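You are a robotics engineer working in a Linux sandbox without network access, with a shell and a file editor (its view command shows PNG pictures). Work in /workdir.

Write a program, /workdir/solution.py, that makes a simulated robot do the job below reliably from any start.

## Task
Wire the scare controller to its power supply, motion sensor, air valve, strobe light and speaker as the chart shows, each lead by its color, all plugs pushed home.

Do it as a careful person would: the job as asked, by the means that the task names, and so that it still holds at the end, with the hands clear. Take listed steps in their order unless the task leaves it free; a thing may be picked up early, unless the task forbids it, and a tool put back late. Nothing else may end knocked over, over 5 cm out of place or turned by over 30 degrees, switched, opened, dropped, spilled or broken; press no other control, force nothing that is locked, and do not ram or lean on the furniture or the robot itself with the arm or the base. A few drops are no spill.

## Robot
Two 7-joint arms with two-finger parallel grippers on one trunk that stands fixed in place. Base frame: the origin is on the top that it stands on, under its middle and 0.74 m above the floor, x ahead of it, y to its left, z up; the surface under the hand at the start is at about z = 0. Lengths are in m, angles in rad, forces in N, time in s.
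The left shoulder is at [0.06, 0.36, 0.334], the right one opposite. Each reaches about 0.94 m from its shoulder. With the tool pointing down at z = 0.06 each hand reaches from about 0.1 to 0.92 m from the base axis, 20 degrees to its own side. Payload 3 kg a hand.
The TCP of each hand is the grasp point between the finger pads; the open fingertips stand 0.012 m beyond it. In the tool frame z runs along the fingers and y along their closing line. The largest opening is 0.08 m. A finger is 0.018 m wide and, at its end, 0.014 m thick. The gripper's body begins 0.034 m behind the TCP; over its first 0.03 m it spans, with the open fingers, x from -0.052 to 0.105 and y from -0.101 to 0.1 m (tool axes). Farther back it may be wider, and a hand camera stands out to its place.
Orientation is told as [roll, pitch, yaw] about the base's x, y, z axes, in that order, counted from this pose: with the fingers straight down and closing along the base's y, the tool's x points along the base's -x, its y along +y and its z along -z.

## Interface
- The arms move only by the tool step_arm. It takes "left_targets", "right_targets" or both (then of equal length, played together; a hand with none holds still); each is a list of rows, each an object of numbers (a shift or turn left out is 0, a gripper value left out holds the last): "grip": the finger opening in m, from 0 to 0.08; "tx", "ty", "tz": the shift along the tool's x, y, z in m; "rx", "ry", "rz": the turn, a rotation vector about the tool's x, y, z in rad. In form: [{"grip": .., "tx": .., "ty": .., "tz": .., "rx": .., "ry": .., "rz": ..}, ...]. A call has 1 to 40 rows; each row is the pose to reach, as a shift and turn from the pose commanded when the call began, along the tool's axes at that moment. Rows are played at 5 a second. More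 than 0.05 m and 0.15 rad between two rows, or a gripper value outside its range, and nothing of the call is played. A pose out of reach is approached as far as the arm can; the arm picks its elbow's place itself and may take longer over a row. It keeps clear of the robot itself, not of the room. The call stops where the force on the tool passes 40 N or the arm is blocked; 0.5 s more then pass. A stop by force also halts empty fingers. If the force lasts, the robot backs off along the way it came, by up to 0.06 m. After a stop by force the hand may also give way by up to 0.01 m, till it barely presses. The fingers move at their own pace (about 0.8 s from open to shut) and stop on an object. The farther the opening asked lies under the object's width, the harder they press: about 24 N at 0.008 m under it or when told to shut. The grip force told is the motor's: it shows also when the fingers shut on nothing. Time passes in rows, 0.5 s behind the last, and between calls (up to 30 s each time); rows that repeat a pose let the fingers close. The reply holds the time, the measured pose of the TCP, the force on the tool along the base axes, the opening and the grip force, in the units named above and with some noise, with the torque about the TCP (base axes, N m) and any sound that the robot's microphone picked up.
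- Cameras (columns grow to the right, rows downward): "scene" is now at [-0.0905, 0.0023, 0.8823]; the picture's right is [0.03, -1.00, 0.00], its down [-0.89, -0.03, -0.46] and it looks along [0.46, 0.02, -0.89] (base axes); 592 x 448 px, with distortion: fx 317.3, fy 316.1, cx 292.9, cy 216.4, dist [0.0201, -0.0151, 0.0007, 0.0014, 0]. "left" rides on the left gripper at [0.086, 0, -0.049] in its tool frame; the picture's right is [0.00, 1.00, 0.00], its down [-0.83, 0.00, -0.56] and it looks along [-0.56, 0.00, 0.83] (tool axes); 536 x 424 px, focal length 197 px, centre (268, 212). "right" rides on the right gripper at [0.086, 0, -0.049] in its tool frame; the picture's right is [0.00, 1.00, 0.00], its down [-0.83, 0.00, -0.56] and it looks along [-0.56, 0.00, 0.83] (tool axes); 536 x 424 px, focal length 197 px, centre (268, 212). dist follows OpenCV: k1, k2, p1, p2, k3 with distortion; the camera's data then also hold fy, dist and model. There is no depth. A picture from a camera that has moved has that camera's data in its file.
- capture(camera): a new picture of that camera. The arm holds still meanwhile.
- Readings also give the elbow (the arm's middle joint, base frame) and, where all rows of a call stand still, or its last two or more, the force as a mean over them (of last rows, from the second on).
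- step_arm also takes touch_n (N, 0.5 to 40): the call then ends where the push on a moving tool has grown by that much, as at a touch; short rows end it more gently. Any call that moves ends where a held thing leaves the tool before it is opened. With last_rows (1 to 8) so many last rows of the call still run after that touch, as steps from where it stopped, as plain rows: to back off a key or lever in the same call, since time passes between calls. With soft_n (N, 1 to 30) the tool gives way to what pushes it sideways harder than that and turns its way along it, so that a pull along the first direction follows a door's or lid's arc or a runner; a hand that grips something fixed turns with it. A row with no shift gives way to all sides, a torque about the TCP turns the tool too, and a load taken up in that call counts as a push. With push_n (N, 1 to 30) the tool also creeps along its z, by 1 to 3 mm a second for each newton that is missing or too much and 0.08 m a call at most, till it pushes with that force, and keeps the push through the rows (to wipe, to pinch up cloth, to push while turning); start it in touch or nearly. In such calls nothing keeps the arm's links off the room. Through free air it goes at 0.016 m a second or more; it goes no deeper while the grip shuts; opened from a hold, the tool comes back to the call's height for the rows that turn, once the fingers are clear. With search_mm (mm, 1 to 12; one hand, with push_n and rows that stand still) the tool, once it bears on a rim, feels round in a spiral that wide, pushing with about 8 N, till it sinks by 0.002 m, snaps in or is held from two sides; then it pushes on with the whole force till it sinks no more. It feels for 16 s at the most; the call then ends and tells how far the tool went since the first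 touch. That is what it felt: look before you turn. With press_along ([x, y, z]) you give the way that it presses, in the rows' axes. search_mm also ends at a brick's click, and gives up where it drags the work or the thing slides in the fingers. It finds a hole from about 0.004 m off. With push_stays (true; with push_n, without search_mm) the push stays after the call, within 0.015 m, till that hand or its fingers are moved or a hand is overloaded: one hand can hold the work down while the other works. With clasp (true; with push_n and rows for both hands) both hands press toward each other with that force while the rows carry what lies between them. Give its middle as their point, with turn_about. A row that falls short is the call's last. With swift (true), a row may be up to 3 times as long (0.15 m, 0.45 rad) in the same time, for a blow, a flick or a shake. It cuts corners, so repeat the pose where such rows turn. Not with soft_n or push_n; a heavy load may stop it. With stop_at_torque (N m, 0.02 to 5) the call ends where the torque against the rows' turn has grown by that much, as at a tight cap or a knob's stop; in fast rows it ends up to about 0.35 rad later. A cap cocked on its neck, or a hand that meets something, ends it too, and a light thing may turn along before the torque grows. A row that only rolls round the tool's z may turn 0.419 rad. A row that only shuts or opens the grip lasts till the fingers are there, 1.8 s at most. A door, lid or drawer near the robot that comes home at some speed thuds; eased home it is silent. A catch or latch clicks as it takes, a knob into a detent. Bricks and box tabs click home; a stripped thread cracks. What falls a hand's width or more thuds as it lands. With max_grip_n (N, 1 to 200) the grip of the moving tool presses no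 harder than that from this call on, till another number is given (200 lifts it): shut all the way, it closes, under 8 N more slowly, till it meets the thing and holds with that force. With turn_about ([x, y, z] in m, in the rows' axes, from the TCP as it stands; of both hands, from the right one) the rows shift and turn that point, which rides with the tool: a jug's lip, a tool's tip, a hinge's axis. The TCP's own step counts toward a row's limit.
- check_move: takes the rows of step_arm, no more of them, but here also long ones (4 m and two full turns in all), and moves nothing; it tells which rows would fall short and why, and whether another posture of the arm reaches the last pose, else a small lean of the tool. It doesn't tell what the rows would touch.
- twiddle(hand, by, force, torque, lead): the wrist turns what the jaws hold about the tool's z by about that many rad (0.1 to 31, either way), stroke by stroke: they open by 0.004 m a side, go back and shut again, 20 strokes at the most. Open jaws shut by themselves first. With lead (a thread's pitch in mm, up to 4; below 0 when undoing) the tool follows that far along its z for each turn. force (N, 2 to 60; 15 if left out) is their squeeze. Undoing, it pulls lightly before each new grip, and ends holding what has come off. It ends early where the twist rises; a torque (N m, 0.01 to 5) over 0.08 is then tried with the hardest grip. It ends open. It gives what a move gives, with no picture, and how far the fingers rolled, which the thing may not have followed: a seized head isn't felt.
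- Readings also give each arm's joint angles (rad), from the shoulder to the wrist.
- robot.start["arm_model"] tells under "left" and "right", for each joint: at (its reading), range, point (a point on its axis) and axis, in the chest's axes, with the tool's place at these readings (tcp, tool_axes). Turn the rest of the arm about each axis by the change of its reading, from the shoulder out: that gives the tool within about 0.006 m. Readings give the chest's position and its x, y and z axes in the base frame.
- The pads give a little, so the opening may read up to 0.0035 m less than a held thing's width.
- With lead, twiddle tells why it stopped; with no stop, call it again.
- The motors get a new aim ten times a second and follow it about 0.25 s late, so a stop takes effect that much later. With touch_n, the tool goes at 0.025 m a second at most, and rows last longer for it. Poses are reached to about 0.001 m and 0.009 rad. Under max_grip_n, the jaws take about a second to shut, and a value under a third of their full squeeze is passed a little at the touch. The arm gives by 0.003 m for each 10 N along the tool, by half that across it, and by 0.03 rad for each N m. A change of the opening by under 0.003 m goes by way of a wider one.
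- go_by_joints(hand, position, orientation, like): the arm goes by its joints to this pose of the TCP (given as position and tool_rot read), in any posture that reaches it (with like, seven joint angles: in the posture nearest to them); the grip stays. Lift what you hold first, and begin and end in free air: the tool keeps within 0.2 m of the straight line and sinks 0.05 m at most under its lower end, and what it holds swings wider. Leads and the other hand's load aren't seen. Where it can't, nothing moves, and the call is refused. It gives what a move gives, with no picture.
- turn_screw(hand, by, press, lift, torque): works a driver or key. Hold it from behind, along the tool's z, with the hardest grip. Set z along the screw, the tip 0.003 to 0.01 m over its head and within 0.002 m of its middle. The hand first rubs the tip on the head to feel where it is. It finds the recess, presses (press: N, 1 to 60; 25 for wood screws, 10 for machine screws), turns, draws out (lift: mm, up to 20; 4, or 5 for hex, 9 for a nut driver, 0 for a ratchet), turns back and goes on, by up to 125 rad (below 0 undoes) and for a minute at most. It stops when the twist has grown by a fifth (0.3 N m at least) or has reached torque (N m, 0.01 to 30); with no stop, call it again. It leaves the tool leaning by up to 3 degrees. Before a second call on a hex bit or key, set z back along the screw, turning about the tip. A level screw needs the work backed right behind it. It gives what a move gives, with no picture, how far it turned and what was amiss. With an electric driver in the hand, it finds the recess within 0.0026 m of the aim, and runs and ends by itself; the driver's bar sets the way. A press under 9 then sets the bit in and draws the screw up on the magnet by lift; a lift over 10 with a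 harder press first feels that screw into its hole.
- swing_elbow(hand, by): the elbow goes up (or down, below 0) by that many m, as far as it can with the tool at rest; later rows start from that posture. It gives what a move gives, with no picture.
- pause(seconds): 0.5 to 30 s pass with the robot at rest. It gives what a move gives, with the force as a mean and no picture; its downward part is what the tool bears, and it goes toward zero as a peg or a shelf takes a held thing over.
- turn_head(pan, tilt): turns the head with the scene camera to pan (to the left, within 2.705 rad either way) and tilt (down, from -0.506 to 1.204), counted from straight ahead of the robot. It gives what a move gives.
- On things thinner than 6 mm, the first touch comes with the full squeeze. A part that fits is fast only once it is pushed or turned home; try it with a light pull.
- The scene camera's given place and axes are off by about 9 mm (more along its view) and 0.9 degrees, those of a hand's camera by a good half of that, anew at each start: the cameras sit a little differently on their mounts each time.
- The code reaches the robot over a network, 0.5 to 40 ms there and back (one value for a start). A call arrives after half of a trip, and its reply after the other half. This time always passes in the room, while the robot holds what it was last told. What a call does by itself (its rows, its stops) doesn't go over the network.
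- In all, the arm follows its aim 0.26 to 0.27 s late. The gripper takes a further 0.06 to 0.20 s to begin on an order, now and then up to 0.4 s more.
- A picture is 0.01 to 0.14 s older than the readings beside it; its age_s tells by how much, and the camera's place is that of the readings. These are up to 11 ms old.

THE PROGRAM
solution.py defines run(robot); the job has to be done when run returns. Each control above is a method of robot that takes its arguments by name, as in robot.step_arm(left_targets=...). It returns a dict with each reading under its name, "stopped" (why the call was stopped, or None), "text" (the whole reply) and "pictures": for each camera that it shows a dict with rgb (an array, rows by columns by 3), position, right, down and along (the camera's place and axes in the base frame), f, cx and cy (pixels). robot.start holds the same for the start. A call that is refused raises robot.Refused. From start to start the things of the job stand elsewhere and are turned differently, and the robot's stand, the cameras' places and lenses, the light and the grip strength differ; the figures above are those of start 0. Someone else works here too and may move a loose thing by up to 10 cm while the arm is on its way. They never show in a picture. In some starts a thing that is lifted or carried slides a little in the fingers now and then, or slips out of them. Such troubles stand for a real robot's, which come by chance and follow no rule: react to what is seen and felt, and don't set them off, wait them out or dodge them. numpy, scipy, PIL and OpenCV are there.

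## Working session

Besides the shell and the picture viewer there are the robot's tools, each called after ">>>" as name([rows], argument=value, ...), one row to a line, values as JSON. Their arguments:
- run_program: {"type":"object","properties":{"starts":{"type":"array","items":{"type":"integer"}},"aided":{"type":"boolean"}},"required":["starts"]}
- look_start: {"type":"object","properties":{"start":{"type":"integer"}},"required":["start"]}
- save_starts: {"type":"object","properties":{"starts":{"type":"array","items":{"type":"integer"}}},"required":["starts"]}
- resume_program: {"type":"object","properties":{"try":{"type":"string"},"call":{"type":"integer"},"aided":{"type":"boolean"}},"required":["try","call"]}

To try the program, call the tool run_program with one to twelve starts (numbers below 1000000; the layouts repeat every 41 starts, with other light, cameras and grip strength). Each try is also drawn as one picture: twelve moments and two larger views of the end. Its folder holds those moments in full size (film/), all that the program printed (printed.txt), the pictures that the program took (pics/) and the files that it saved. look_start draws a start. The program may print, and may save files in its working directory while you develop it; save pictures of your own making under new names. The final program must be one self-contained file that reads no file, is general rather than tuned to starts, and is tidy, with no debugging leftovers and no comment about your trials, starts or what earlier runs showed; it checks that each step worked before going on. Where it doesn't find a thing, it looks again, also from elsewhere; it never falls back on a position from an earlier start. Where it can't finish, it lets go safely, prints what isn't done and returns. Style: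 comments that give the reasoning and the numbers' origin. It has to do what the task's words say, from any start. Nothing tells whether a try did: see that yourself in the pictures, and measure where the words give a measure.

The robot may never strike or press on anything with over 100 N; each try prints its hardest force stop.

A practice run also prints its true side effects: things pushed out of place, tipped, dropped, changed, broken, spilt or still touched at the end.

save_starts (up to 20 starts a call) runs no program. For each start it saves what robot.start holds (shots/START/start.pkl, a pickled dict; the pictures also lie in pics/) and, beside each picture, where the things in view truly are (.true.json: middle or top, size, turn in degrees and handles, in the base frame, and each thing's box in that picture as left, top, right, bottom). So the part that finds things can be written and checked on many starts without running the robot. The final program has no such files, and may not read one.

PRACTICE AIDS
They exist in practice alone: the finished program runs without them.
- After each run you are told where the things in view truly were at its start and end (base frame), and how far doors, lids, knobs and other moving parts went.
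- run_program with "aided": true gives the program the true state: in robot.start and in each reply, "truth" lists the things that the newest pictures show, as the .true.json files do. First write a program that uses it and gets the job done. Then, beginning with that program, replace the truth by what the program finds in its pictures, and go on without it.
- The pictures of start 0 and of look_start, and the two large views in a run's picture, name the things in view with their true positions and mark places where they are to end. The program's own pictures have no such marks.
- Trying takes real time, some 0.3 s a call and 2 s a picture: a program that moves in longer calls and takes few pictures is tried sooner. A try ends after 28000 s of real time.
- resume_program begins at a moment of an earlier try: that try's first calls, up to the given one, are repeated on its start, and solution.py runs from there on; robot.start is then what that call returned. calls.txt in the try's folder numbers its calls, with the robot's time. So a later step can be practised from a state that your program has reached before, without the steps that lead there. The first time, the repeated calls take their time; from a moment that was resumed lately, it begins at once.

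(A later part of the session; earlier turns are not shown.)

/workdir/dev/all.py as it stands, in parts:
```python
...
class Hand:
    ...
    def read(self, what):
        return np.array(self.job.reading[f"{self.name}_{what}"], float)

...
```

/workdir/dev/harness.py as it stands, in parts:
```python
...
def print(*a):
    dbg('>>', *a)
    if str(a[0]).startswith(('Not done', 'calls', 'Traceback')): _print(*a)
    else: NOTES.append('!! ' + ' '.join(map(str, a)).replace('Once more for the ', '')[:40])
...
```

View /workdir/tmp/a.png

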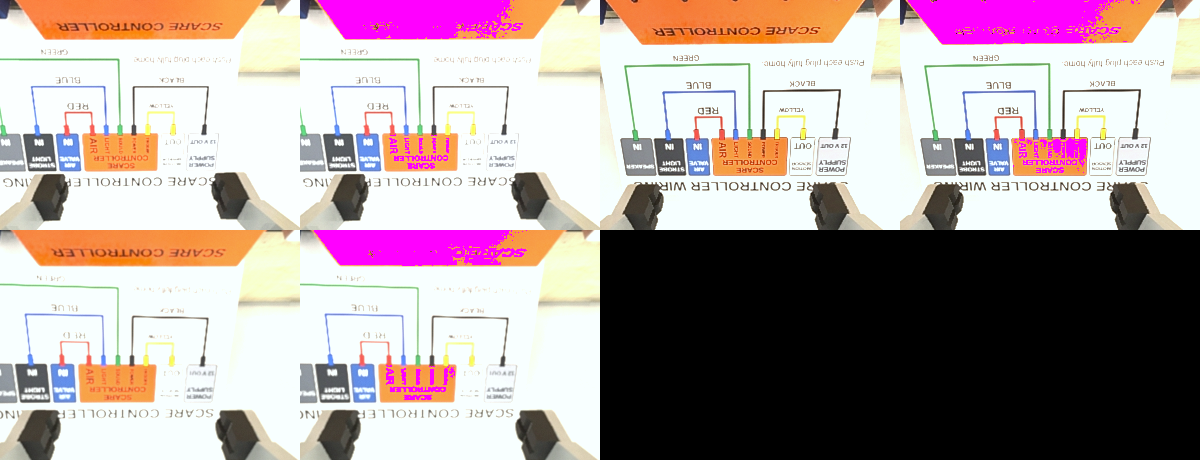

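>>> run_program(starts=[240,322,348,305,344,331,313,350])

```text
start 240: the program ran to its end; ended at 1303 s after 683 calls; force stops 2, the hardest at 60 N; side effects: none; picture: runs/040_start240/film.png
truly, at the start (base frame, m): yellow lead middle [0.392, 0.083, 0.004]; yellow plug middle [0.367, 0.321, 0.007], turned -173.0 degrees; yellow plug middle [0.418, -0.155, 0.007], turned 5.0 degrees; black lead middle [0.233, -0.051, 0.003]; black plug middle [0.24, 0.187, 0.007], turned -2.0 degrees; black plug middle [0.224, -0.288, 0.007], turned 178.0 degrees; green lead middle [0.332, 0.064, 0.003]; green plug middle [0.327, 0.339, 0.007], turned 1.0 degrees; green plug middle [0.329, -0.211, 0.007], turned 178.0 degrees; blue lead middle [0.387, 0.016, 0.003]; blue plug middle [0.408, 0.242, 0.007], turned -166.0 degrees; blue plug middle [0.372, -0.212, 0.007], turned -166.0 degrees; red lead middle [0.343, -0.126, 0.003]; red plug middle [0.366, 0.111, 0.007], turned -6.0 degrees; red plug middle [0.323, -0.363, 0.007], turned -4.0 degrees; short spider leg middle [0.443, 0.457, 0.055], turned 0.0 degrees
truly, at the end (base frame, m): yellow lead middle [0.314, 0.157, 0.019]; yellow plug middle [0.438, 0.215, 0.042], turned -42.0 degrees; yellow plug middle [0.438, 0.133, 0.042], turned -145.0 degrees; black lead middle [0.321, 0.201, 0.021]; black plug middle [0.436, 0.315, 0.042], turned -40.0 degrees; black plug middle [0.436, 0.089, 0.042], turned -132.0 degrees; green lead middle [0.349, -0.14, 0.017]; green plug middle [0.438, 0.045, 0.042], turned 63.0 degrees; green plug middle [0.438, -0.325, 0.042], turned -132.0 degrees; blue lead middle [0.32, -0.105, 0.02]; blue plug middle [0.436, 0.001, 0.042], turned 71.0 degrees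; blue plug middle [0.436, -0.218, 0.042], turned 168.0 degrees; red lead middle [0.335, -0.13, 0.017]; red plug middle [0.436, -0.043, 0.042], turned 90.0 degrees; red plug middle [0.436, -0.125, 0.042], turned -122.0 degrees
red 6 along r move; blue 5 along r move; !! blue lead: the fingers shut to 0.0042 m; yellow 1 along r move; yellow 1 across r in; yellow 2 cable l move; !! yellow lead: a finger landed on somethin; yellow 2 askew l move; wedged [-10.7  -2.5   1.6]; yellow 2 across l in; blue 8 along l move; blue 5 cable r move; red 7 across l in; red 6 cable l move; red 6 across r in; green 9 cable r move; green 9 cable r move; green 4 across r in; green 9 across l in; blue 5 across r in; !! blue lead: it snagged on something; blue 5 cable r move; blue 5 across r in; blue 8 across l in; black 0 across r in; black 3 across l in; !! All ten plugs sit where the chart shows 
calls 683 checks 22 real s 1048 clock 1303.1 elbow -0.3654

start 322: the program ran to its end; ended at 1542 s after 783 calls; force stops 0; side effects: none; picture: runs/040_start322/film.png
truly, at the start (base frame, m): yellow lead middle [0.392, 0.083, 0.004]; yellow plug middle [0.367, 0.321, 0.007], turned -173.0 degrees; yellow plug middle [0.418, -0.155, 0.007], turned 5.0 degrees; black lead middle [0.233, -0.051, 0.003]; black plug middle [0.24, 0.187, 0.007], turned -2.0 degrees; black plug middle [0.224, -0.288, 0.007], turned 178.0 degrees; green lead middle [0.332, 0.064, 0.003]; green plug middle [0.327, 0.339, 0.007], turned 1.0 degrees; green plug middle [0.329, -0.211, 0.007], turned 178.0 degrees; blue lead middle [0.387, 0.016, 0.003]; blue plug middle [0.408, 0.242, 0.007], turned -166.0 degrees; blue plug middle [0.372, -0.212, 0.007], turned -166.0 degrees; red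 lead middle [0.343, -0.126, 0.003]; red plug middle [0.366, 0.111, 0.007], turned -6.0 degrees; red plug middle [0.323, -0.363, 0.007], turned -4.0 degrees; wiring chart middle [0.68, 0.0, 0.133], turned -90.0 degrees
truly, at the end (base frame, m): yellow lead middle [0.326, 0.132, 0.018]; yellow plug middle [0.438, 0.215, 0.042], turned -28.0 degrees; yellow plug middle [0.438, 0.133, 0.042], turned -160.0 degrees; black lead middle [0.321, 0.201, 0.019]; black plug middle [0.436, 0.315, 0.042], turned 61.0 degrees; black plug middle [0.436, 0.089, 0.042], turned -95.0 degrees; green lead middle [0.343, -0.131, 0.03]; green plug middle [0.438, 0.045, 0.042], turned 82.0 degrees; green plug middle [0.438, -0.325, 0.042], turned -163.0 degrees; blue lead middle [0.325, -0.087, 0.021]; blue plug middle [0.436, 0.001, 0.042], turned -86.0 degrees; blue plug middle [0.436, -0.218, 0.042], turned -90.0 degrees; red lead middle [0.316, -0.097, 0.021]; red plug middle [0.436, -0.043, 0.042], turned -90.0 degrees; red plug middle [0.436, -0.125, 0.042], turned -93.0 degrees
red 6 along r move; blue 5 along r move; yellow 2 along l move; blue 5 across r in; blue 8 along l move; blue 8 across l in; yellow 1 along r move; yellow 1 across r in; yellow 2 across l in; red 7 across l in; red 6 across r in; !! red lead: it snagged on something; red 6 along r move; red 6 cable l move; !! red lead: the cable is not where it was; red 6 along l move; hooked [0.29 0.03 0.11] [ 2.9  1.3 -0. ]; red 6 across r in; wedged [5.2 3.5 2.7]; !! red lead: it snagged on something; red 6 cable l move; red 6 reversed r move; red 6 across r in; green 9 cable l move; stepping over; !! green lead: it snagged on something; green 9 cable r move; stepping over; !! green lead: it snagged on something; green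 4 across r in; green 9 cable l move; high hold; green 9 across l in; black 0 across r in; black 3 across l in; !! All ten plugs sit where the chart shows 
calls 783 checks 25 real s 1267 clock 1541.9 elbow -0.3841

start 348: the program ran to its end; ended at 1284 s after 643 calls; force stops 0; side effects: none; picture: runs/040_start348/film.png
truly, at the start (base frame, m): yellow lead middle [0.376, 0.043, 0.003]; yellow plug middle [0.379, 0.283, 0.007], turned 179.0 degrees; yellow plug middle [0.37, -0.197, 0.007], turned 0.0 degrees; black lead middle [0.323, -0.158, 0.004]; black plug middle [0.287, 0.076, 0.007], turned -108.0 degrees; black plug middle [0.345, -0.395, 0.007], turned -172.0 degrees; green lead middle [0.306, 0.132, 0.003]; green plug middle [0.343, 0.404, 0.007], turned -8.0 degrees; green plug middle [0.267, -0.141, 0.007], turned 172.0 degrees; blue lead middle [0.398, -0.073, 0.003]; blue plug middle [0.4, 0.165, 0.007], turned -179.0 degrees; blue plug middle [0.389, -0.311, 0.007], turned 4.0 degrees; red lead middle [0.298, -0.07, 0.003]; red plug middle [0.325, 0.165, 0.007], turned -5.0 degrees; red plug middle [0.278, -0.306, 0.007], turned -6.0 degrees; short spider leg middle [0.443, 0.507, 0.055], turned 0.0 degrees
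truly, at the end (base frame, m): yellow lead middle [0.318, 0.194, 0.017]; yellow plug middle [0.438, 0.265, 0.042], turned 80.0 degrees; yellow plug middle [0.438, 0.183, 0.042], turned -128.0 degrees; black lead middle [0.367, 0.198, 0.029]; black plug middle [0.436, 0.365, 0.042], turned 91.0 degrees; black plug middle [0.436, 0.139, 0.042], turned 125.0 degrees; green lead middle [0.356, -0.057, 0.026]; green plug middle [0.438, 0.095, 0.042], turned 46.0 degrees; green plug middle [0.438, -0.275, 0.042], turned 112.0 degrees; blue lead middle [0.325, -0.065, 0.018]; blue plug middle [0.436, 0.051, 0.042], turned -69.0 degrees; blue plug middle [0.436, -0.168, 0.042], turned -90.0 degrees; red lead middle [0.31, -0.035, 0.021]; red plug middle [0.436, 0.007, 0.042], turned -104.0 degrees; red plug middle [0.436, -0.075, 0.042], turned 94.0 degrees
yellow 2 along l move; blue 8 along l move; blue 5 along r move; blue 5 across r in; blue 8 across l in; red 6 across r move; !! red lead: a finger landed on something; red 6 along r move; yellow 1 along r move; yellow 1 across r in; yellow 2 across l in; green 4 across r in; green 9 across l in; black 3 across l in; black 0 along r move; black 0 along r move; black 0 along r move; black 0 across r in; red 6 cable l move; red 7 cable l move; red 7 across l in; red 6 across l in; !! All ten plugs sit where the chart shows 
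calls 643 checks 21 real s 1139 clock 1284.4 elbow -0.3843

start 305: the program ran to its end; ended at 1069 s after 563 calls; force stops 0; side effects: none; picture: runs/040_start305/film.png
truly, at the start (base frame, m): yellow lead middle [0.334, -0.078, 0.003]; yellow plug middle [0.301, 0.16, 0.007], turned -173.0 degrees; yellow plug middle [0.365, -0.315, 0.007], turned 8.0 degrees; black lead middle [0.158, -0.139, 0.003]; black plug middle [0.118, 0.096, 0.007], turned 10.0 degrees; green lead middle [0.277, 0.016, 0.003]; green plug middle [0.267, 0.29, 0.007], turned 2.0 degrees; green plug middle [0.285, -0.259, 0.007], turned -178.0 degrees; blue lead middle [0.406, -0.251, 0.003]; blue plug middle [0.398, -0.013, 0.007], turned -178.0 degrees; blue plug middle [0.414, -0.489, 0.007], turned 2.0 degrees; red lead middle [0.281, -0.182, 0.003]; red plug middle [0.24, 0.052, 0.007], turned 10.0 degrees; red plug middle [0.321, -0.416, 0.007], turned 10.0 degrees; wiring chart middle [0.68, -0.059, 0.133], turned -89.0 degrees; short spider leg middle [0.443, 0.357, 0.055], turned 0.0 degrees
truly, at the end (base frame, m): yellow lead middle [0.339, 0.02, 0.019]; yellow plug middle [0.438, 0.115, 0.042], turned -55.0 degrees; yellow plug middle [0.438, 0.033, 0.042], turned -140.0 degrees; black lead middle [0.321, 0.101, 0.019]; black plug middle [0.436, 0.215, 0.042], turned -88.0 degrees; black plug middle [0.436, -0.011, 0.042], turned -179.0 degrees; green lead middle [0.33, -0.242, 0.016]; green plug middle [0.438, -0.055, 0.042], turned -72.0 degrees; green plug middle [0.438, -0.425, 0.042], turned 95.0 degrees; blue lead middle [0.341, -0.171, 0.018]; blue plug middle [0.436, -0.099, 0.042], turned -83.0 degrees; blue plug middle [0.436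, -0.318, 0.042], turned -90.0 degrees; red lead middle [0.311, -0.192, 0.02]; red plug middle [0.436, -0.143, 0.042], turned 73.0 degrees; red plug middle [0.436, -0.225, 0.042], turned -93.0 degrees
yellow 2 along l move; blue 5 along l move; blue 8 cable l move; blue 8 across l in; blue 5 across r in; yellow 1 cable r move; yellow 1 across r in; yellow 2 across l in; green 9 across l in; green 4 along l move; green 4 across r in; red 7 across l in; red 6 across r in; black 0 along r move; cannot rise; black 0 across r in; black 3 across l in; swing 0.06; !! All ten plugs sit where the chart shows 
calls 563 checks 16 real s 814 clock 1068.6 elbow -0.4211

start 344: the program ran to its end; ended at 905 s after 486 calls; force stops 0; side effects: none; picture: runs/040_start344/film.png
truly, at the start (base frame, m): yellow lead middle [0.37, -0.059, 0.003]; yellow plug middle [0.331, 0.177, 0.007], turned -170.0 degrees; yellow plug middle [0.422, -0.292, 0.007], turned 10.0 degrees; black lead middle [0.298, -0.273, 0.003]; black plug middle [0.26, -0.039, 0.007], turned -165.0 degrees; black plug middle [0.318, -0.509, 0.007], turned -176.0 degrees; green lead middle [0.289, -0.005, 0.003]; green plug middle [0.241, 0.265, 0.007], turned 10.0 degrees; green plug middle [0.334, -0.277, 0.007], turned -171.0 degrees; blue lead middle [0.372, -0.169, 0.004]; blue plug middle [0.372, 0.067, 0.007], turned 3.0 degrees; blue plug middle [0.376, -0.406, 0.007], turned -180.0 degrees; red lead middle [0.244, -0.138, 0.003]; red plug middle [0.232, 0.099, 0.007], turned 3.0 degrees; red plug middle [0.254, -0.376, 0.007], turned 3.0 degrees; wiring chart middle [0.673, -0.093, 0.133], turned -88.0 degrees
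truly, at the end (base frame, m): yellow lead middle [0.342, 0.013, 0.02]; yellow plug middle [0.438, 0.115, 0.042], turned -82.0 degrees; yellow plug middle [0.438, 0.033, 0.042], turned 115.0 degrees; black lead middle [0.321, 0.101, 0.019]; black plug middle [0.436, 0.215, 0.042], turned -64.0 degrees; black plug middle [0.436, -0.011, 0.042], turned -159.0 degrees; green lead middle [0.331, -0.242, 0.016]; green plug middle [0.438, -0.055, 0.042], turned 72.0 degrees; green plug middle [0.438, -0.425, 0.042], turned 94.0 degrees; blue lead middle [0.336, -0.173, 0.017]; blue plug middle [0.436, -0.099, 0.042], turned 61.0 degrees; blue plug middle [0.436, -0.318, 0.041], turned -112.0 degrees; red lead middle [0.311, -0.192, 0.02]; red plug middle [0.436, -0.143, 0.042], turned -85.0 degrees; red plug middle [0.436, -0.225, 0.042], turned 102.0 degrees
yellow 2 along l move; !! yellow lead: the arm can't make that mov; blue 8 askew l move; yellow 2 cable l move; blue 5 across l in; blue 8 across l in; yellow 2 across l in; yellow 1 across r in; green 9 across l in; green 4 across r in; black 0 across r in; black 3 across l in; red 7 along l move; red 7 across l in; red 6 across r in; swing 0.06; !! All ten plugs sit where the chart shows 
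calls 486 checks 14 real s 742 clock 904.7 elbow -0.4206

start 331: the program ran to its end; ended at 965 s after 511 calls; force stops 0; side effects: none; picture: runs/040_start331/film.png
truly, at the start (base frame, m): yellow lead middle [0.383, 0.044, 0.004]; yellow plug middle [0.332, 0.278, 0.007], turned 11.0 degrees; yellow plug middle [0.43, -0.19, 0.007], turned -176.0 degrees; black lead middle [0.248, 0.013, 0.003]; black plug middle [0.288, 0.247, 0.008], turned -136.0 degrees; black plug middle [0.209, -0.221, 0.007], turned -9.0 degrees; green lead middle [0.276, 0.046, 0.004]; green plug middle [0.268, 0.32, 0.007], turned -178.0 degrees; green plug middle [0.289, -0.227, 0.007], turned 1.0 degrees; blue lead middle [0.388, -0.094, 0.003]; blue plug middle [0.421, 0.141, 0.007], turned 175.0 degrees; blue plug middle [0.355, -0.328, 0.007], turned -9.0 degrees; red lead middle [0.27, -0.079, 0.003]; red plug middle [0.293, 0.155, 0.007], turned -178.0 degrees; red plug middle [0.251, -0.314, 0.007], turned -5.0 degrees; wiring chart middle [0.678, 0.016, 0.133], turned -92.0 degrees
truly, at the end (base frame, m): yellow lead middle [0.36, 0.108, 0.015]; yellow plug middle [0.438, 0.215, 0.042], turned -68.0 degrees; yellow plug middle [0.438, 0.133, 0.042], turned 105.0 degrees; black lead middle [0.346, 0.159, 0.023]; black plug middle [0.436, 0.315, 0.042], turned 88.0 degrees; black plug middle [0.436, 0.089, 0.042], turned -90.0 degrees; green lead middle [0.331, -0.139, 0.014]; green plug middle [0.438, 0.045, 0.042], turned -73.0 degrees; green plug middle [0.438, -0.325, 0.042], turned -103.0 degrees; blue lead middle [0.361, -0.073, 0.015]; blue plug middle [0.436, 0.001, 0.042], turned -138.0 degrees; blue plug middle [0.436, -0.218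, 0.042], turned 91.0 degrees; red lead middle [0.336, -0.034, 0.019]; red plug middle [0.436, -0.043, 0.042], turned -78.0 degrees; red plug middle [0.436, -0.125, 0.042], turned 93.0 degrees
blue 5 along r move; yellow 1 across r in; yellow 2 along l move; yellow 2 across l in; blue 5 across r in; blue 8 along l move; blue 8 across l in; black 0 across r in; black 3 across l in; green 9 across l in; green 4 cable l move; green 4 across r in; red 7 cable l move; red 7 across l in; red 6 across r in; !! All ten plugs sit where the chart shows 
calls 511 checks 15 real s 780 clock 964.7 elbow -0.3859

start 313: the program ran to its end; ended at 1141 s after 591 calls; force stops 2, the hardest at 40 N; side effects: none; picture: runs/040_start313/film.png
truly, at the start (base frame, m): yellow lead middle [0.337, 0.077, 0.004]; yellow plug middle [0.318, 0.316, 0.007], turned 2.0 degrees; yellow plug middle [0.356, -0.16, 0.007], turned 179.0 degrees; black lead middle [0.242, -0.145, 0.003]; black plug middle [0.252, 0.093, 0.007], turned -2.0 degrees; black plug middle [0.231, -0.382, 0.007], turned 177.0 degrees; green lead middle [0.296, -0.08, 0.003]; green plug middle [0.257, 0.189, 0.007], turned -171.0 degrees; green plug middle [0.351, -0.346, 0.007], turned 5.0 degrees; blue lead middle [0.381, -0.179, 0.003]; blue plug middle [0.392, 0.058, 0.007], turned -10.0 degrees; blue plug middle [0.391, -0.416, 0.007], turned 5.0 degrees; red lead middle [0.334, -0.098, 0.004]; red plug middle [0.375, 0.135, 0.007], turned -4.0 degrees; red plug middle [0.266, -0.326, 0.007], turned 162.0 degrees; wiring chart middle [0.683, 0.006, 0.133], turned -90.0 degrees
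truly, at the end (base frame, m): yellow lead middle [0.336, 0.079, 0.019]; yellow plug middle [0.438, 0.165, 0.042], turned -7.0 degrees; yellow plug middle [0.438, 0.083, 0.042], turned -90.0 degrees; black lead middle [0.321, 0.151, 0.019]; black plug middle [0.436, 0.265, 0.042], turned -79.0 degrees; black plug middle [0.436, 0.039, 0.042], turned -128.0 degrees; green lead middle [0.33, -0.184, 0.017]; green plug middle [0.438, -0.005, 0.042], turned -74.0 degrees; green plug middle [0.438, -0.375, 0.042], turned 93.0 degrees; blue lead middle [0.323, -0.158, 0.019]; blue plug middle [0.436, -0.049, 0.042], turned -69.0 degrees; blue plug middle [0.436, -0.268, 0.042], turned -127.0 degrees; red lead middle [0.346, -0.085, 0.02]; red plug middle [0.436, -0.093, 0.042], turned -90.0 degrees; red plug middle [0.436, -0.175, 0.042], turned -104.0 degrees
blue 5 along r move; blue 8 along l move; red 6 along r move; yellow 1 across r in; yellow 2 across l in; blue 8 across l in; blue 5 across r in; red 7 cable l move; stepping over; !! red lead: it snagged on something; red 7 cable r move; red 7 across l in; red 6 askew r move; red 6 across r in; green 9 across l in; green 4 along r move; green 4 across r in; black 0 across r in; black 3 across l in; !! All ten plugs sit where the chart shows 
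calls 591 checks 17 real s 944 clock 1140.6 elbow -0.3941

start 350: the program ran to its end; ended at 1316 s after 678 calls; force stops 0; side effects: none; picture: runs/040_start350/film.png
truly, at the start (base frame, m): yellow lead middle [0.398, 0.022, 0.004]; yellow plug middle [0.422, 0.261, 0.007], turned -5.0 degrees; yellow plug middle [0.352, -0.212, 0.007], turned -63.0 degrees; black lead middle [0.328, -0.211, 0.003]; black plug middle [0.368, 0.023, 0.007], turned -8.0 degrees; black plug middle [0.284, -0.445, 0.007], turned 169.0 degrees; green lead middle [0.245, 0.116, 0.003]; green plug middle [0.229, 0.39, 0.007], turned 3.0 degrees; green plug middle [0.262, -0.158, 0.007], turned -176.0 degrees; blue lead middle [0.382, -0.087, 0.003]; blue plug middle [0.381, 0.15, 0.007], turned 178.0 degrees; blue plug middle [0.385, -0.322, 0.007], turned -8.0 degrees; red lead middle [0.255, -0.037, 0.004]; red plug middle [0.168, 0.177, 0.007], turned 38.0 degrees; red plug middle [0.285, -0.271, 0.007], turned -175.0 degrees; wiring chart middle [0.669, 0.036, 0.133], turned -92.0 degrees
truly, at the end (base frame, m): yellow lead middle [0.338, 0.118, 0.017]; yellow plug middle [0.438, 0.215, 0.042], turned -83.0 degrees; yellow plug middle [0.438, 0.133, 0.042], turned 124.0 degrees; black lead middle [0.322, 0.199, 0.018]; black plug middle [0.436, 0.315, 0.042], turned -86.0 degrees; black plug middle [0.436, 0.089, 0.042], turned -94.0 degrees; green lead middle [0.331, -0.143, 0.018]; green plug middle [0.438, 0.045, 0.042], turned -68.0 degrees; green plug middle [0.438, -0.325, 0.042], turned 92.0 degrees; blue lead middle [0.347, -0.068, 0.017]; blue plug middle [0.436, 0.001, 0.042], turned -48.0 degrees; blue plug middle [0.436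, -0.218, 0.042], turned 90.0 degrees; red lead middle [0.313, -0.067, 0.017]; red plug middle [0.436, -0.043, 0.042], turned -26.0 degrees; red plug middle [0.436, -0.125, 0.042], turned 168.0 degrees
blue 5 along r move; yellow 1 along r move; yellow 1 across r in; blue 5 across r move; yellow 2 across l in; black 0 along l move; blue 8 across l in; !! blue lead: a finger landed on something; blue 5 across r in; blue 8 reversed l move; blue 8 across l in; black 0 across r in; black 3 across l in; !! black lead: it snagged on something; black 3 cable r move; black 3 across l in; red 7 across l in; red 6 across r in; green 9 cable l move; stepping over; !! green lead: it snagged on something; green 4 cable r move; green 9 cable r move; green 9 across l in; green 4 across r in; !! All ten plugs sit where the chart shows 
calls 678 checks 21 real s 1086 clock 1315.5 elbow -0.3874
```

```bash
cd /workdir && for r in 240 313; do echo "== $r"; grep -n -i "passed 40\|40 N\|overload\|backed" runs/040_start$r/log.txt | cut -c1-330; done; grep -n -i "stopped in" runs/040_start240/log.txt | grep -v -i "grown\|touch_n" | cut -c1-260 | head -20
```

```text
== 240
351:    #225 r t=411.4 [0.3692, 0.0618, 0.0125] [0.0, 0.002, 0.504] F [-1.7, -0.5, 0.3] w 0.0028 g 27.2  stopped in row 1 (right hand): the force on the tool passed its limit at 40 N (the readings are from after the  
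== 313
624:    #420 r t=822.8 [0.3289, 0.0457, 0.0487] [-0.007, -0.295, 3.067] F [-1.1, 2.3, 1.8] w 0.029 g 22.5  stopped in row 3 (right hand): the force on the tool passed its limit at 40 N (the readings are from after the  
625:    #421 r t=824.0 [0.3295, 0.0441, 0.0476] [-0.001, -0.295, 3.061] F [-2.4, -2.2, 0.2] w 0.029 g 22.4 {'touch_n': 4.0} stopped in row 1 (right hand): the force on the tool passed its limit at 40 N (the readings are from after the  
101:    #69 r t=112.5 [0.4049, 0.2424, 0.0276] [-0.005, -0.253, 0.232] F [0.5, 0.2, 0.9] w 0.0082 g 0.1  stopped in row 1 (right hand): the force on the tool passed its limit at 60 N (the readings are from after the  
176:    #121 r t=214.0 [0.4326, 0.2151, 0.0546] [0.009, -0.271, -0.021] F [-2.1, -0.5, -1.1] w 0.0135 g 20.6 {'push_n': 20.0, 'search_mm': 6.0} stopped in row 5 (right hand): it sank and bears again, or is held from two sides; the commanded pose is now t the r
288:    #185 l t=341.9 [0.4333, 0.1329, 0.0508] [0.007, -0.264, -0.004] F [-0.8, -0.3, 1.0] w 0.0137 g 23.3 {'push_n': 20.0, 'search_mm': 6.0} stopped in row 5 (left hand): it sank and bears again, or is held from two sides; the commanded pose is now th the le
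351:    #225 r t=411.4 [0.3692, 0.0618, 0.0125] [0.0, 0.002, 0.504] F [-1.7, -0.5, 0.3] w 0.0028 g 27.2  stopped in row 1 (right hand): the force on the tool passed its limit at 40 N (the readings are from after the  
401:    #258 l t=492.3 [0.4326, -0.1251, 0.0523] [0.014, -0.239, -0.01] F [-0.8, 0.4, -0.8] w 0.0135 g 22.3 {'push_n': 20.0, 'search_mm': 6.0} stopped in row 5 (left hand): it sank and bears again, or is held from two sides; the commanded pose is now th the le
481:    #311 r t=589.7 [0.4349, -0.0435, 0.0506] [0.014, -0.061, 0.0] F [0.0, 0.5, -0.2] w 0.0133 g 25.1 {'push_n': 20.0, 'search_mm': 6.0} stopped in row 5 (right hand): it sank and bears again, or is held from two sides; the commanded pose is now t the right
612:    #399 r t=758.6 [0.4332, 0.045, 0.0507] [-0.01, -0.251, 0.005] F [-0.6, -0.2, -0.9] w 0.0138 g 24.7 {'push_n': 20.0, 'search_mm': 6.0} stopped in row 5 (right hand): it sank and bears again, or is held from two sides; the commanded pose is now t the rig
654:    #427 l t=823.2 [0.4341, -0.3249, 0.0532] [-0.005, -0.251, 0.004] F [-0.4, 0.4, 0.6] w 0.0132 g 24.6 {'push_n': 20.0, 'search_mm': 6.0} stopped in row 5 (left hand): it sank and bears again, or is held from two sides; the commanded pose is now th the le
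785:    #515 r t=995.2 [0.4333, 0.0011, 0.0513] [-0.011, -0.232, 0.003] F [-0.5, 0.0, 0.1] w 0.0136 g 22.9 {'push_n': 20.0, 'search_mm': 6.0} stopped in row 5 (right hand): it sank and bears again, or is held from two sides; the commanded pose is now t the rig
825:    #543 l t=1053.0 [0.4279, -0.2181, 0.0481] [0.007, -0.208, 0.001] F [-0.8, -0.2, 1.7] w 0.0137 g 23.7 {'push_n': 20.0, 'search_mm': 6.0} stopped in row 5 (left hand): it sank and bears again, or is held from two sides; the commanded pose is now th the l
868:    #574 r t=1112.3 [0.4313, 0.3151, 0.0528] [-0.016, -0.239, 0.009] F [-0.1, 1.0, -0.7] w 0.0136 g 20.0 {'push_n': 20.0, 'search_mm': 6.0} stopped in row 5 (right hand): it sank and bears again, or is held from two sides; the commanded pose is now t the r
906:    #602 l t=1170.5 [0.4329, 0.0888, 0.0509] [0.023, -0.255, -0.004] F [-0.5, -1.0, -0.1] w 0.0135 g 21.9 {'push_n': 20.0, 'search_mm': 6.0} stopped in row 5 (left hand): it sank and bears again, or is held from two sides; the commanded pose is now th the 
```

```bash
cd /workdir && sed -n 82,108p runs/040_start240/log.txt | cut -c1-250; echo; sed -n 612,630p runs/040_start313/log.txt | cut -c1-250; echo; grep -h -o "passed its limit at [0-9]* N" runs/0[234]*/log.txt | sort | uniq -c | sort -k6 -n | awk '{printf "%s×%s ", $1,$6}'; grep -l -E "limit at (4[5-9]|[5-9][0-9]|1[0-9][0-9]) N" runs/0[1234]*/log.txt
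```

```text
above green ['red']
above blue ['yellow']
above black []
option yellow 1 [0.3675 0.3174 0.0071] 97 m0.80 c0.00 pinned None False (1.35, 'along', 'right', array([0.2896, 0.2744, 0.022 , 0.1219, 0.09  , 0.    ]))
option yellow 2 [ 0.4184 -0.1514  0.007 ] -84 m0.78 c0.00 pinned None False (3.82, 'along', 'left', array([ 0.285 , -0.146 ,  0.0208,  0.0965,  0.4   ,  0.    ]))
room blue 5 [0.4086 0.2423 0.007 ] (0.6, 'along', 'right', array([0.2874, 0.2737, 0.0215, 0.251 , 0.25  , 0.    ]))
== step 95.3 blue 5 along r move 0.6
Grasp(hand=<<run_path>.Hand object at 0x7faecd032fd0>, kind='along', turn=-1.5707963267948966, lean=0.25, opening=0.04, low=0.003, offset=(0.0, 0.0), cost=np.float64(0.3500000000000001)) 0.25101010490365905 0.0
    #60 r t=101.8 [0.4223, -0.0997, 0.2033] [0.0, 0.44, 0.045] F [0.5, -0.3, -0.4] w 0.0398 g 0.0    
    #61 r t=102.9 [0.4135, 0.0152, 0.1782] [-0.004, 0.21, 0.116] F [0.5, 0.6, 0.1] w 0.0398 g 0.1    
    #62 r t=104.0 [0.4096, 0.1249, 0.1551] [0.002, -0.019, 0.182] F [-0.4, 0.4, -1.2] w 0.0398 g 0.1    
    #63 r t=106.5 [0.406, 0.2419, 0.1118] [0.003, -0.255, 0.253] F [-0.1, 0.7, -0.3] w 0.0398 g 0.0    
    #64 picture 18 right
aim 1 [0.4082 0.2419 0.0076] [103.8653  -0.269 ] m0.91 c0.00 
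    #65 r t=107.9 [0.4021, 0.2408, 0.0544] [0.002, -0.248, 0.237] F [-0.4, 0.3, -0.6] w 0.0398 g 0.0    
    #66 picture 19 right
aim 2 [0.4086 0.242  0.0071] [103.2439  -0.5216] m0.91 c0.00 
    #67 r t=108.8 [0.4041, 0.2416, 0.0391] [0.004, -0.248, 0.239] F [-0.2, 0.0, 0.4] w 0.0398 g 0.0    
    #68 r t=111.6 [0.4068, 0.2417, 0.0226] [-0.007, -0.245, 0.232] F [-0.2, -0.4, 0.7] w 0.0398 g 0.1 {'touch_n': 3.0} stopped in row 11 (right hand): the force on the tool changed by as much as was asked; the commanded pose now   
    #69 r t=112.5 [0.4049, 0.2424, 0.0276] [-0.005, -0.253, 0.232] F [0.5, 0.2, 0.9] w 0.0082 g 0.1  stopped in row 1 (right hand): the force on the tool passed its limit at 60 N (the readings are from after the  
    #70 r t=113.9 [0.4049, 0.2432, 0.0278] [-0.005, -0.255, 0.232] F [0.6, 0.5, -0.3] w 0.0042 g 0.1    
>> Once more for the blue lead: the fingers shut to 0.0042 m
    #71 r t=114.8 [0.4049, 0.2432, 0.0277] [-0.005, -0.255, 0.232] F [0.3, -0.4, -0.2] w 0.0123 g 0.0    
    #72 r t=123.0 [0.4055, 0.243, 0.2181] [-0.005, -0.255, 0.232] F [0.0, 0.3, 0.7] w 0.0123 g 0.0 {'touch_n': 4.0}   
    #73 r t=124.6 [0.4207, 0.1749, 0.2203] [-0.002, 0.594, -0.002] F [0.2, -0.1, -0.2] w 0.0123 g 0.0    J [0.543, 0.693, 0.414, 1.41, 0.202, 1.461, 0.857]
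    #74 r t=126.2 [0.4212, 0.1744, 0.2198] [0.0, 0.595, -0.002] F [0.0, 0.3, -0.5] w 0.0799 g 0.0    
    #75 picture 20 right

    #409 r t=806.5 [0.287, 0.0993, 0.147] [0.0, -0.082, 2.238] F [0.0, -0.4, 0.2] w 0.0801 g 0.1    
    #410 r t=808.5 [0.2777, 0.0994, 0.1495] [-0.004, -0.33, 3.061] F [0.0, 0.7, -0.4] w 0.0801 g 0.0    
    #412 r t=809.9 [0.2778, 0.0973, 0.1106] [-0.001, -0.332, 3.063] F [-0.5, -0.7, 0.1] w 0.0399 g 0.0    
    #413 picture 85 right
aim 1 [0.268  0.1006 0.008 ] [85.1998 -1.1483] m0.88 c0.00 
    #414 r t=811.3 [0.2774, 0.1011, 0.0524] [-0.001, -0.332, 3.063] F [0.3, -0.3, -0.5] w 0.0399 g 0.1    
    #415 picture 86 right
aim 2 [0.2675 0.1007 0.0071] [88.1906 -3.9764] m0.88 c0.00 
    #416 r t=812.2 [0.2775, 0.102, 0.0366] [0.002, -0.33, 3.103] F [0.2, 0.1, 0.3] w 0.0399 g 0.0    
    #417 r t=814.9 [0.2784, 0.0995, 0.0197] [0.002, -0.33, 3.11] F [0.1, 0.0, 1.5] w 0.04 g 0.2 {'touch_n': 3.0} stopped in row 11 (right hand): the force on the tool changed by as much as was asked; the commanded pose now   
    #418 r t=815.9 [0.2787, 0.0991, 0.0203] [0.002, -0.33, 3.11] F [0.4, -1.0, 1.7] w 0.029 g 21.6    
    #419 r t=821.7 [0.3293, 0.0442, 0.0747] [-0.002, -0.33, 3.068] F [-0.1, -0.6, -0.8] w 0.029 g 22.0 {'touch_n': 4.0}   
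    #420 r t=822.8 [0.3289, 0.0457, 0.0487] [-0.007, -0.295, 3.067] F [-1.1, 2.3, 1.8] w 0.029 g 22.5  stopped in row 3 (right hand): the force on the tool passed its limit at 40 N (the readings are from after the  
    #421 r t=824.0 [0.3295, 0.0441, 0.0476] [-0.001, -0.295, 3.061] F [-2.4, -2.2, 0.2] w 0.029 g 22.4 {'touch_n': 4.0} stopped in row 1 (right hand): the force on the tool passed its limit at 40 N (the readings are from after the  
    #422 r t=825.5 [0.3299, 0.0444, 0.0474] [-0.002, -0.3, 3.063] F [1.0, 0.3, 0.1] w 0.0399 g 0.1    
    #423 r t=832.9 [0.3295, 0.0437, 0.2223] [-0.002, -0.3, 3.063] F [1.0, -0.7, 0.0] w 0.0399 g 0.0 {'touch_n': 4.0}   
    #424 r t=837.8 [0.4207, 0.125, 0.2198] [0.0, 0.592, 0.003] F [0.6, 0.7, -0.1] w 0.0399 g 0.2    J [0.613, 0.543, 0.23, 1.604, 0.311, 1.429, 0.721]
    #425 r t=838.9 [0.4208, 0.1249, 0.2198] [0.002, 0.6, -0.003] F [-0.2, -0.2, -0.5] w 0.0802 g 0.1    
    #426 picture 87 right

17×40 1×43 1×45 5×46 3×47 1×48 2×51 1×54 2×56 1×57 5×58 2×59 1×60 2×61 4×63 2×66 2×67 1×70 runs/016_start3/log.txt
runs/027_start63/log.txt
runs/027_start87/log.txt
runs/027_start92/log.txt
runs/030_start92/log.txt
runs/040_start240/log.txt
```

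```bash
cd /workdir && python3 - <<'EOF'
import glob,re
for f in sorted(glob.glob('runs/0[234]*/log.txt')):
    if int(f[5:8])<23: continue
    L=open(f).read().split('\n'); step=''; last=None
    for i,l in enumerate(L):
        if l.startswith('== step'): step=' '.join(l.split()[3:8]); lean=re.search(r'lean=([\d.]+)',L[i+1]).group(1)
        m=re.search(r'limit at (\d+) N',l)
        if m:
            prev=next(p for p in L[i-1::-1] if re.match(r'\s+#\d+ [lr] t',p))
            g=lambda s:re.search(r'\[([^\]]*)\] \[([^\]]*)\] F \[[^\]]*\] w ([\d.]+)',s).groups()
            a,b=g(prev),g(l)
            print(f[5:-8],step,'lean',lean,m.group(1)+'N','z %s->%s'%(a[0].split(',')[2],b[0].split(',')[2]),'w %s->%s'%(a[2],b[2]),'x',b[0].split(',')[0],'yaw',b[1].split(',')[2],'touch' if 'touch_n' in l else '')
EOF
```

```text
Traceback (most recent call last):
  File "<stdin>", line 6, in <module>
AttributeError: 'NoneType' object has no attribute 'group'
```

```bash
cd /workdir && cat > dev/stops.py <<'EOF'
import glob,re,sys
for f in sorted(glob.glob('/workdir/runs/0*/log.txt')):
    name=f.split('/')[3]
    if int(name[:3])<int(sys.argv[1]): continue
    L=open(f).read().split('\n'); step=''; lean=''
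    for i,l in enumerate(L):
        if l.startswith('== step') and 'lean=' in L[i+1]: step=' '.join(l.split()[3:8]); lean=re.search(r'lean=([\d.]+)',L[i+1]).group(1)
        m=re.search(r'limit at (\d+) N',l)
        if m:
            prev=next(p for p in L[i-1::-1] if re.match(r'\s+#\d+ [lr] t',p))
            g=lambda s:re.search(r'\[([^\]]*)\] \[([^\]]*)\] F \[[^\]]*\] w (-?[\d.]+)',s).groups()
            a,b=g(prev),g(l)
            print(name,l.split()[0],step,'lean',lean,m.group(1)+'N','z%s ->%s'%(a[0].split(',')[2],b[0].split(',')[2]),'w %s->%s'%(a[2],b[2]),'x',b[0].split(',')[0],'yaw',b[1].split(',')[2],'touch' if 'touch_n' in l else '')
EOF
python3 dev/stops.py 23
```

```text
025_start66 #380 black 3 cable r move lean 0.0 40N z 0.0285 -> 0.0124 w 0.0107->0.0107 x 0.2719 yaw  1.295 touch
025_start72 #446 blue 5 cable r move lean 0.0 40N z 0.0268 -> 0.0126 w 0.0029->0.0029 x 0.2775 yaw  1.18 touch
025_start92 #608 black 0 cable r move lean 0.0 40N z 0.0124 -> 0.0129 w 0.0243->0.0131 x 0.331 yaw  1.484 
027_start63 #843 blue 8 askew l move lean 0.25 45N z 0.0265 -> 0.1566 w 0.011->0.0116 x 0.3682 yaw  0.188 
027_start63 #844 blue 8 askew l move lean 0.25 58N z 0.1566 -> 0.1643 w 0.0116->0.012 x 0.3736 yaw  0.19 
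027_start63 #845 blue 8 askew l move lean 0.25 59N z 0.1643 -> 0.1642 w 0.012->0.0135 x 0.3783 yaw  0.167 
027_start63 #846 blue 8 askew l move lean 0.25 66N z 0.1642 -> 0.1634 w 0.0135->0.0282 x 0.3956 yaw  0.152 Traceback (most recent call last):
  File "/workdir/dev/stops.py", line 12, in <module>
    a,b=g(prev),g(l)
                ~^^^
  File "/workdir/dev/stops.py", line 11, in <lambda>
    g=lambda s:re.search(r'\[([^\]]*)\] \[([^\]]*)\] F \[[^\]]*\] w (-?[\d.]+)',s).groups()
               ^^^^^^^^^^^^^^^^^^^^^^^^^^^^^^^^^^^^^^^^^^^^^^^^^^^^^^^^^^^^^^^^^^^^^^^^^^
AttributeError: 'NoneType' object has no attribute 'groups'
```

```bash
cd /workdir && sed -i 's/        if m:/        if m and l.lstrip().startswith("#"):/' dev/stops.py && python3 dev/stops.py 23 | tail -n +8
```

```text
027_start63 #848 blue 8 askew l move lean 0.25 47N z 0.1621 -> 0.1697 w 0.0387->0.0457 x 0.394 yaw  0.152 
027_start63 #849 blue 8 askew l move lean 0.25 56N z 0.1697 -> 0.1746 w 0.0457->0.0506 x 0.3923 yaw  0.148 
027_start63 #850 blue 8 askew l move lean 0.25 46N z 0.1746 -> 0.1746 w 0.0506->0.0589 x 0.3927 yaw  0.15 
027_start63 #851 blue 8 askew l move lean 0.25 63N z 0.1746 -> 0.1711 w 0.0589->0.0699 x 0.3974 yaw  0.143 
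027_start63 #853 blue 8 askew l move lean 0.25 43N z 0.1686 -> 0.2194 w 0.0798->0.0801 x 0.3946 yaw  0.138 
027_start63 #854 blue 8 askew l move lean 0.25 63N z 0.2194 -> 0.2137 w 0.0801->0.0802 x 0.3963 yaw  0.136 
027_start63 #856 blue 8 askew l move lean 0.25 47N z 0.2133 -> 0.2123 w 0.0802->0.0802 x 0.3949 yaw  0.131 
027_start63 #858 blue 8 askew l move lean 0.25 58N z 0.2125 -> 0.2102 w 0.0802->0.0802 x 0.3952 yaw  0.131 
027_start63 #860 blue 8 askew l move lean 0.25 61N z 0.21 -> 0.209 w 0.0802->0.0802 x 0.3939 yaw  0.129 
027_start63 #863 blue 8 askew l move lean 0.25 51N z 0.2195 -> 0.2197 w 0.0802->0.0778 x 0.3954 yaw  0.12 
027_start70 #399 green 4 along l move lean 0.09 40N z 0.0247 -> 0.026 w 0.0403->0.0 x 0.3596 yaw  -0.157 
027_start87 #256 red 6 cable r move lean 0.0 54N z 0.0163 -> 0.1714 w 0.0107->0.0093 x 0.2953 yaw  1.616 
027_start87 #257 red 6 cable r move lean 0.0 59N z 0.1714 -> 0.1949 w 0.0093->0.0092 x 0.306 yaw  1.611 
027_start87 #259 red 6 cable r move lean 0.0 48N z 0.2326 -> 0.2538 w 0.0092->0.0107 x 0.3597 yaw  0.869 
027_start92 #610 black 3 askew r move lean 0.09 46N z 0.0175 -> 0.1106 w 0.0214->0.0229 x 0.3633 yaw  -0.229 
027_start92 #611 black 3 askew r move lean 0.09 46N z 0.1106 -> 0.1161 w 0.0229->0.0239 x 0.3692 yaw  -0.236 
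027_start92 #612 black 3 askew r move lean 0.09 46N z 0.1161 -> 0.1223 w 0.0239->0.0234 x 0.3808 yaw  -0.199 
027_start92 #613 black 3 askew r move lean 0.09 67N z 0.1223 -> 0.1166 w 0.0234->0.0243 x 0.3919 yaw  -0.2 
027_start92 #614 black 3 askew r move lean 0.09 46N z 0.1166 -> 0.1238 w 0.0243->0.0252 x 0.3876 yaw  -0.213 
027_start92 #615 black 3 askew r move lean 0.09 56N z 0.1238 -> 0.1261 w 0.0252->0.0225 x 0.3856 yaw  -0.216 
027_start92 #616 black 3 askew r move lean 0.09 57N z 0.1261 -> 0.1282 w 0.0225->0.0217 x 0.3884 yaw  -0.213 
027_start92 #617 black 3 askew r move lean 0.09 58N z 0.1282 -> 0.1587 w 0.0217->0.0221 x 0.4093 yaw  -0.143 
030_start64 #333 yellow 2 along l move lean 0.33 40N z 0.0226 -> 0.025 w 0.0401->0.0 x 0.4086 yaw  -0.024 
030_start92 #371 black 3 across l in lean 0.26 70N z 0.0193 -> 0.0265 w 0.0286->0.0 x 0.2231 yaw  -1.88 
031_start128 #363 yellow 2 cable r move lean 0.0 40N z 0.0293 -> 0.0124 w 0.0108->0.0108 x 0.2952 yaw  1.557 touch
031_start152 #239 blue 5 cable l move lean 0.0 40N z 0.0294 -> 0.0124 w 0.0119->0.0119 x 0.2778 yaw  -1.651 touch
031_start156 #87 blue 8 cable l move lean 0.0 40N z 0.0125 -> 0.0125 w 0.0241->0.0193 x 0.3618 yaw  -0.43 
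040_start240 #69 blue 5 along r move lean 0.25 60N z 0.0226 -> 0.0276 w 0.0398->0.0082 x 0.4049 yaw  0.232 
040_start240 #225 blue 5 cable r move lean 0.0 40N z 0.0123 -> 0.0125 w 0.0396->0.0028 x 0.3692 yaw  0.504 
040_start313 #420 green 4 along r move lean 0.33 40N z 0.0747 -> 0.0487 w 0.029->0.029 x 0.3289 yaw  3.067 
040_start313 #421 green 4 along r move lean 0.33 40N z 0.0487 -> 0.0476 w 0.029->0.029 x 0.3295 yaw  3.061 touch
```

```bash
cd /workdir && cat > solution.py <<'EOF'
def show(tag, r):
    print(tag, r["clock"], r["right_position"], "F", r["right_ft_force"], "w", r["right_gripper_width"], "g", r["right_grasp_force"], (r["stopped"] or "")[:90])
def run(robot):
    show("start", robot.start)
    show("soft", robot.step_arm(right_targets=[{"grip": 0.005}], max_grip_n=6.0))
    show("full", robot.step_arm(right_targets=[{"grip": 0.005}], max_grip_n=200.0))
    show("hold", robot.step_arm(right_targets=[{"grip": 0.005}] * 3))
    show("lift", robot.step_arm(right_targets=[{"tz": -0.02}, {"tz": -0.04}]))
EOF
grep -n "max_grip" -r dev/old*/p5_hand.py dev/old*/p7_job.py dev/e*.py dev/x_*.py 2>/dev/null | head
```

```text
(no output)
```

>>> resume_program(try="040_start240", call=68)

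```text
start 240: the program ran to its end; ended at 116 s after 4 calls; force stops 0; side effects: blue lead a is still touched; picture: runs/041_start240/film.png
truly, at the start (base frame, m): yellow lead middle [0.392, 0.083, 0.004]; yellow plug middle [0.367, 0.321, 0.007], turned -173.0 degrees; yellow plug middle [0.418, -0.155, 0.007], turned 5.0 degrees; black lead middle [0.233, -0.051, 0.003]; black plug middle [0.24, 0.187, 0.007], turned -2.0 degrees; black plug middle [0.224, -0.288, 0.007], turned 178.0 degrees; green lead middle [0.332, 0.064, 0.003]; green plug middle [0.327, 0.339, 0.007], turned 1.0 degrees; green plug middle [0.329, -0.211, 0.007], turned 178.0 degrees; blue lead middle [0.387, 0.016, 0.003]; blue plug middle [0.408, 0.242, 0.007], turned -166.0 degrees; blue plug middle [0.372, -0.212, 0.007], turned -166.0 degrees; red lead middle [0.343, -0.126, 0.003]; red plug middle [0.366, 0.111, 0.007], turned -6.0 degrees; red plug middle [0.323, -0.363, 0.007], turned -4.0 degrees; short spider leg middle [0.443, 0.457, 0.055], turned 0.0 degrees
truly, at the end (base frame, m): yellow lead middle [0.392, 0.083, 0.004]; yellow plug middle [0.367, 0.321, 0.007], turned -174.0 degrees; black lead middle [0.233, -0.051, 0.003]; black plug middle [0.24, 0.187, 0.007], turned -2.0 degrees; black plug middle [0.224, -0.288, 0.007], turned 178.0 degrees; green lead middle [0.332, 0.064, 0.003]; green plug middle [0.327, 0.339, 0.007], turned 1.0 degrees; green plug middle [0.329, -0.211, 0.007], turned 178.0 degrees; blue lead middle [0.384, 0.016, 0.011]; blue plug middle [0.399, 0.24, 0.045], turned 103.0 degrees; red lead middle [0.33, -0.148, 0.004]; red plug middle [0.289, 0.084, 0.007], turned 8.0 degrees; red plug middle [0.321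, -0.381, 0.007], turned 165.0 degrees; short spider leg middle [0.443, 0.457, 0.055], turned 0.0 degrees; long spider leg middle [0.457, 0.499, 0.061], turned 0.0 degrees; spider abdomen middle [0.29, 0.485, 0.05], turned -90.0 degrees
start 111.6 [0.4067, 0.2415, 0.0227] F [0.9, 0.0, 0.9] w 0.0399 g 0.1 stopped in row 11 (right hand): the force on the tool changed by as much as was asked; the
soft 113.1 [0.4062, 0.2411, 0.023] F [0.3, 0.5, 0.6] w 0.0295 g 4.1 
full 114.3 [0.4063, 0.2411, 0.0229] F [1.3, 0.8, -0.3] w 0.029 g 25.3 
hold 115.5 [0.4063, 0.2411, 0.0229] F [-0.1, 1.1, -0.8] w 0.029 g 24.4 
lift 116.4 [0.3963, 0.24, 0.0608] F [-0.3, 0.2, 0.2] w 0.029 g 24.7
```

```bash
cd /workdir && cat > solution.py <<'EOF'
def show(tag, r):
    print(tag, r["clock"], r["right_position"], "F", r["right_ft_force"], "w", r["right_gripper_width"], "g", r["right_grasp_force"], (r["stopped"] or "")[:90])
def run(robot):
    show("start", robot.start)
    show("full", robot.step_arm(right_targets=[{"grip": 0.005}]))
    show("hold", robot.step_arm(right_targets=[{"grip": 0.005}] * 3))
EOF
```

```text
(no output)
```

>>> resume_program(try="040_start240", call=68)

```text
start 240: the program ran to its end; ended at 114 s after 2 calls; force stops 1, the hardest at 60 N; side effects: blue lead a is still touched; picture: runs/042_start240/film.png
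truly, at the start (base frame, m): yellow lead middle [0.392, 0.083, 0.004]; yellow plug middle [0.367, 0.321, 0.007], turned -173.0 degrees; yellow plug middle [0.418, -0.155, 0.007], turned 5.0 degrees; black lead middle [0.233, -0.051, 0.003]; black plug middle [0.24, 0.187, 0.007], turned -2.0 degrees; black plug middle [0.224, -0.288, 0.007], turned 178.0 degrees; green lead middle [0.332, 0.064, 0.003]; green plug middle [0.327, 0.339, 0.007], turned 1.0 degrees; green plug middle [0.329, -0.211, 0.007], turned 178.0 degrees; blue lead middle [0.387, 0.016, 0.003]; blue plug middle [0.408, 0.242, 0.007], turned -166.0 degrees; blue plug middle [0.372, -0.212, 0.007], turned -166.0 degrees; red lead middle [0.343, -0.126, 0.003]; red plug middle [0.366, 0.111, 0.007], turned -6.0 degrees; red plug middle [0.323, -0.363, 0.007], turned -4.0 degrees; short spider leg middle [0.443, 0.457, 0.055], turned 0.0 degrees
truly, at the end (base frame, m): yellow lead middle [0.392, 0.083, 0.004]; yellow plug middle [0.367, 0.321, 0.007], turned -174.0 degrees; yellow plug middle [0.418, -0.155, 0.007], turned 6.0 degrees; black lead middle [0.233, -0.051, 0.003]; black plug middle [0.24, 0.187, 0.007], turned -2.0 degrees; black plug middle [0.224, -0.288, 0.007], turned 178.0 degrees; green lead middle [0.332, 0.064, 0.003]; green plug middle [0.327, 0.339, 0.007], turned 1.0 degrees; green plug middle [0.329, -0.211, 0.007], turned 178.0 degrees; blue lead middle [0.382, 0.021, 0.003]; blue plug middle [0.406, 0.256, 0.007], turned 170.0 degrees; blue plug middle [0.371, -0.213, 0.007], turned -167.0 degrees; red lead middle [0.33, -0.148, 0.004]; red plug middle [0.289, 0.084, 0.007], turned 8.0 degrees; red plug middle [0.321, -0.381, 0.007], turned 165.0 degrees; short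 spider leg middle [0.443, 0.457, 0.055], turned 0.0 degrees
start 111.6 [0.4067, 0.2415, 0.0227] F [0.9, 0.0, 0.9] w 0.0399 g 0.1 stopped in row 11 (right hand): the force on the tool changed by as much as was asked; the
full 112.5 [0.4049, 0.2425, 0.0275] F [0.2, 0.9, 0.9] w 0.0079 g 0.1 stopped in row 1 (right hand): the force on the tool passed its limit at 60 N (the reading
hold 114.2 [0.4053, 0.2435, 0.0274] F [-0.1, -0.2, 0.1] w 0.0041 g 0.1
```

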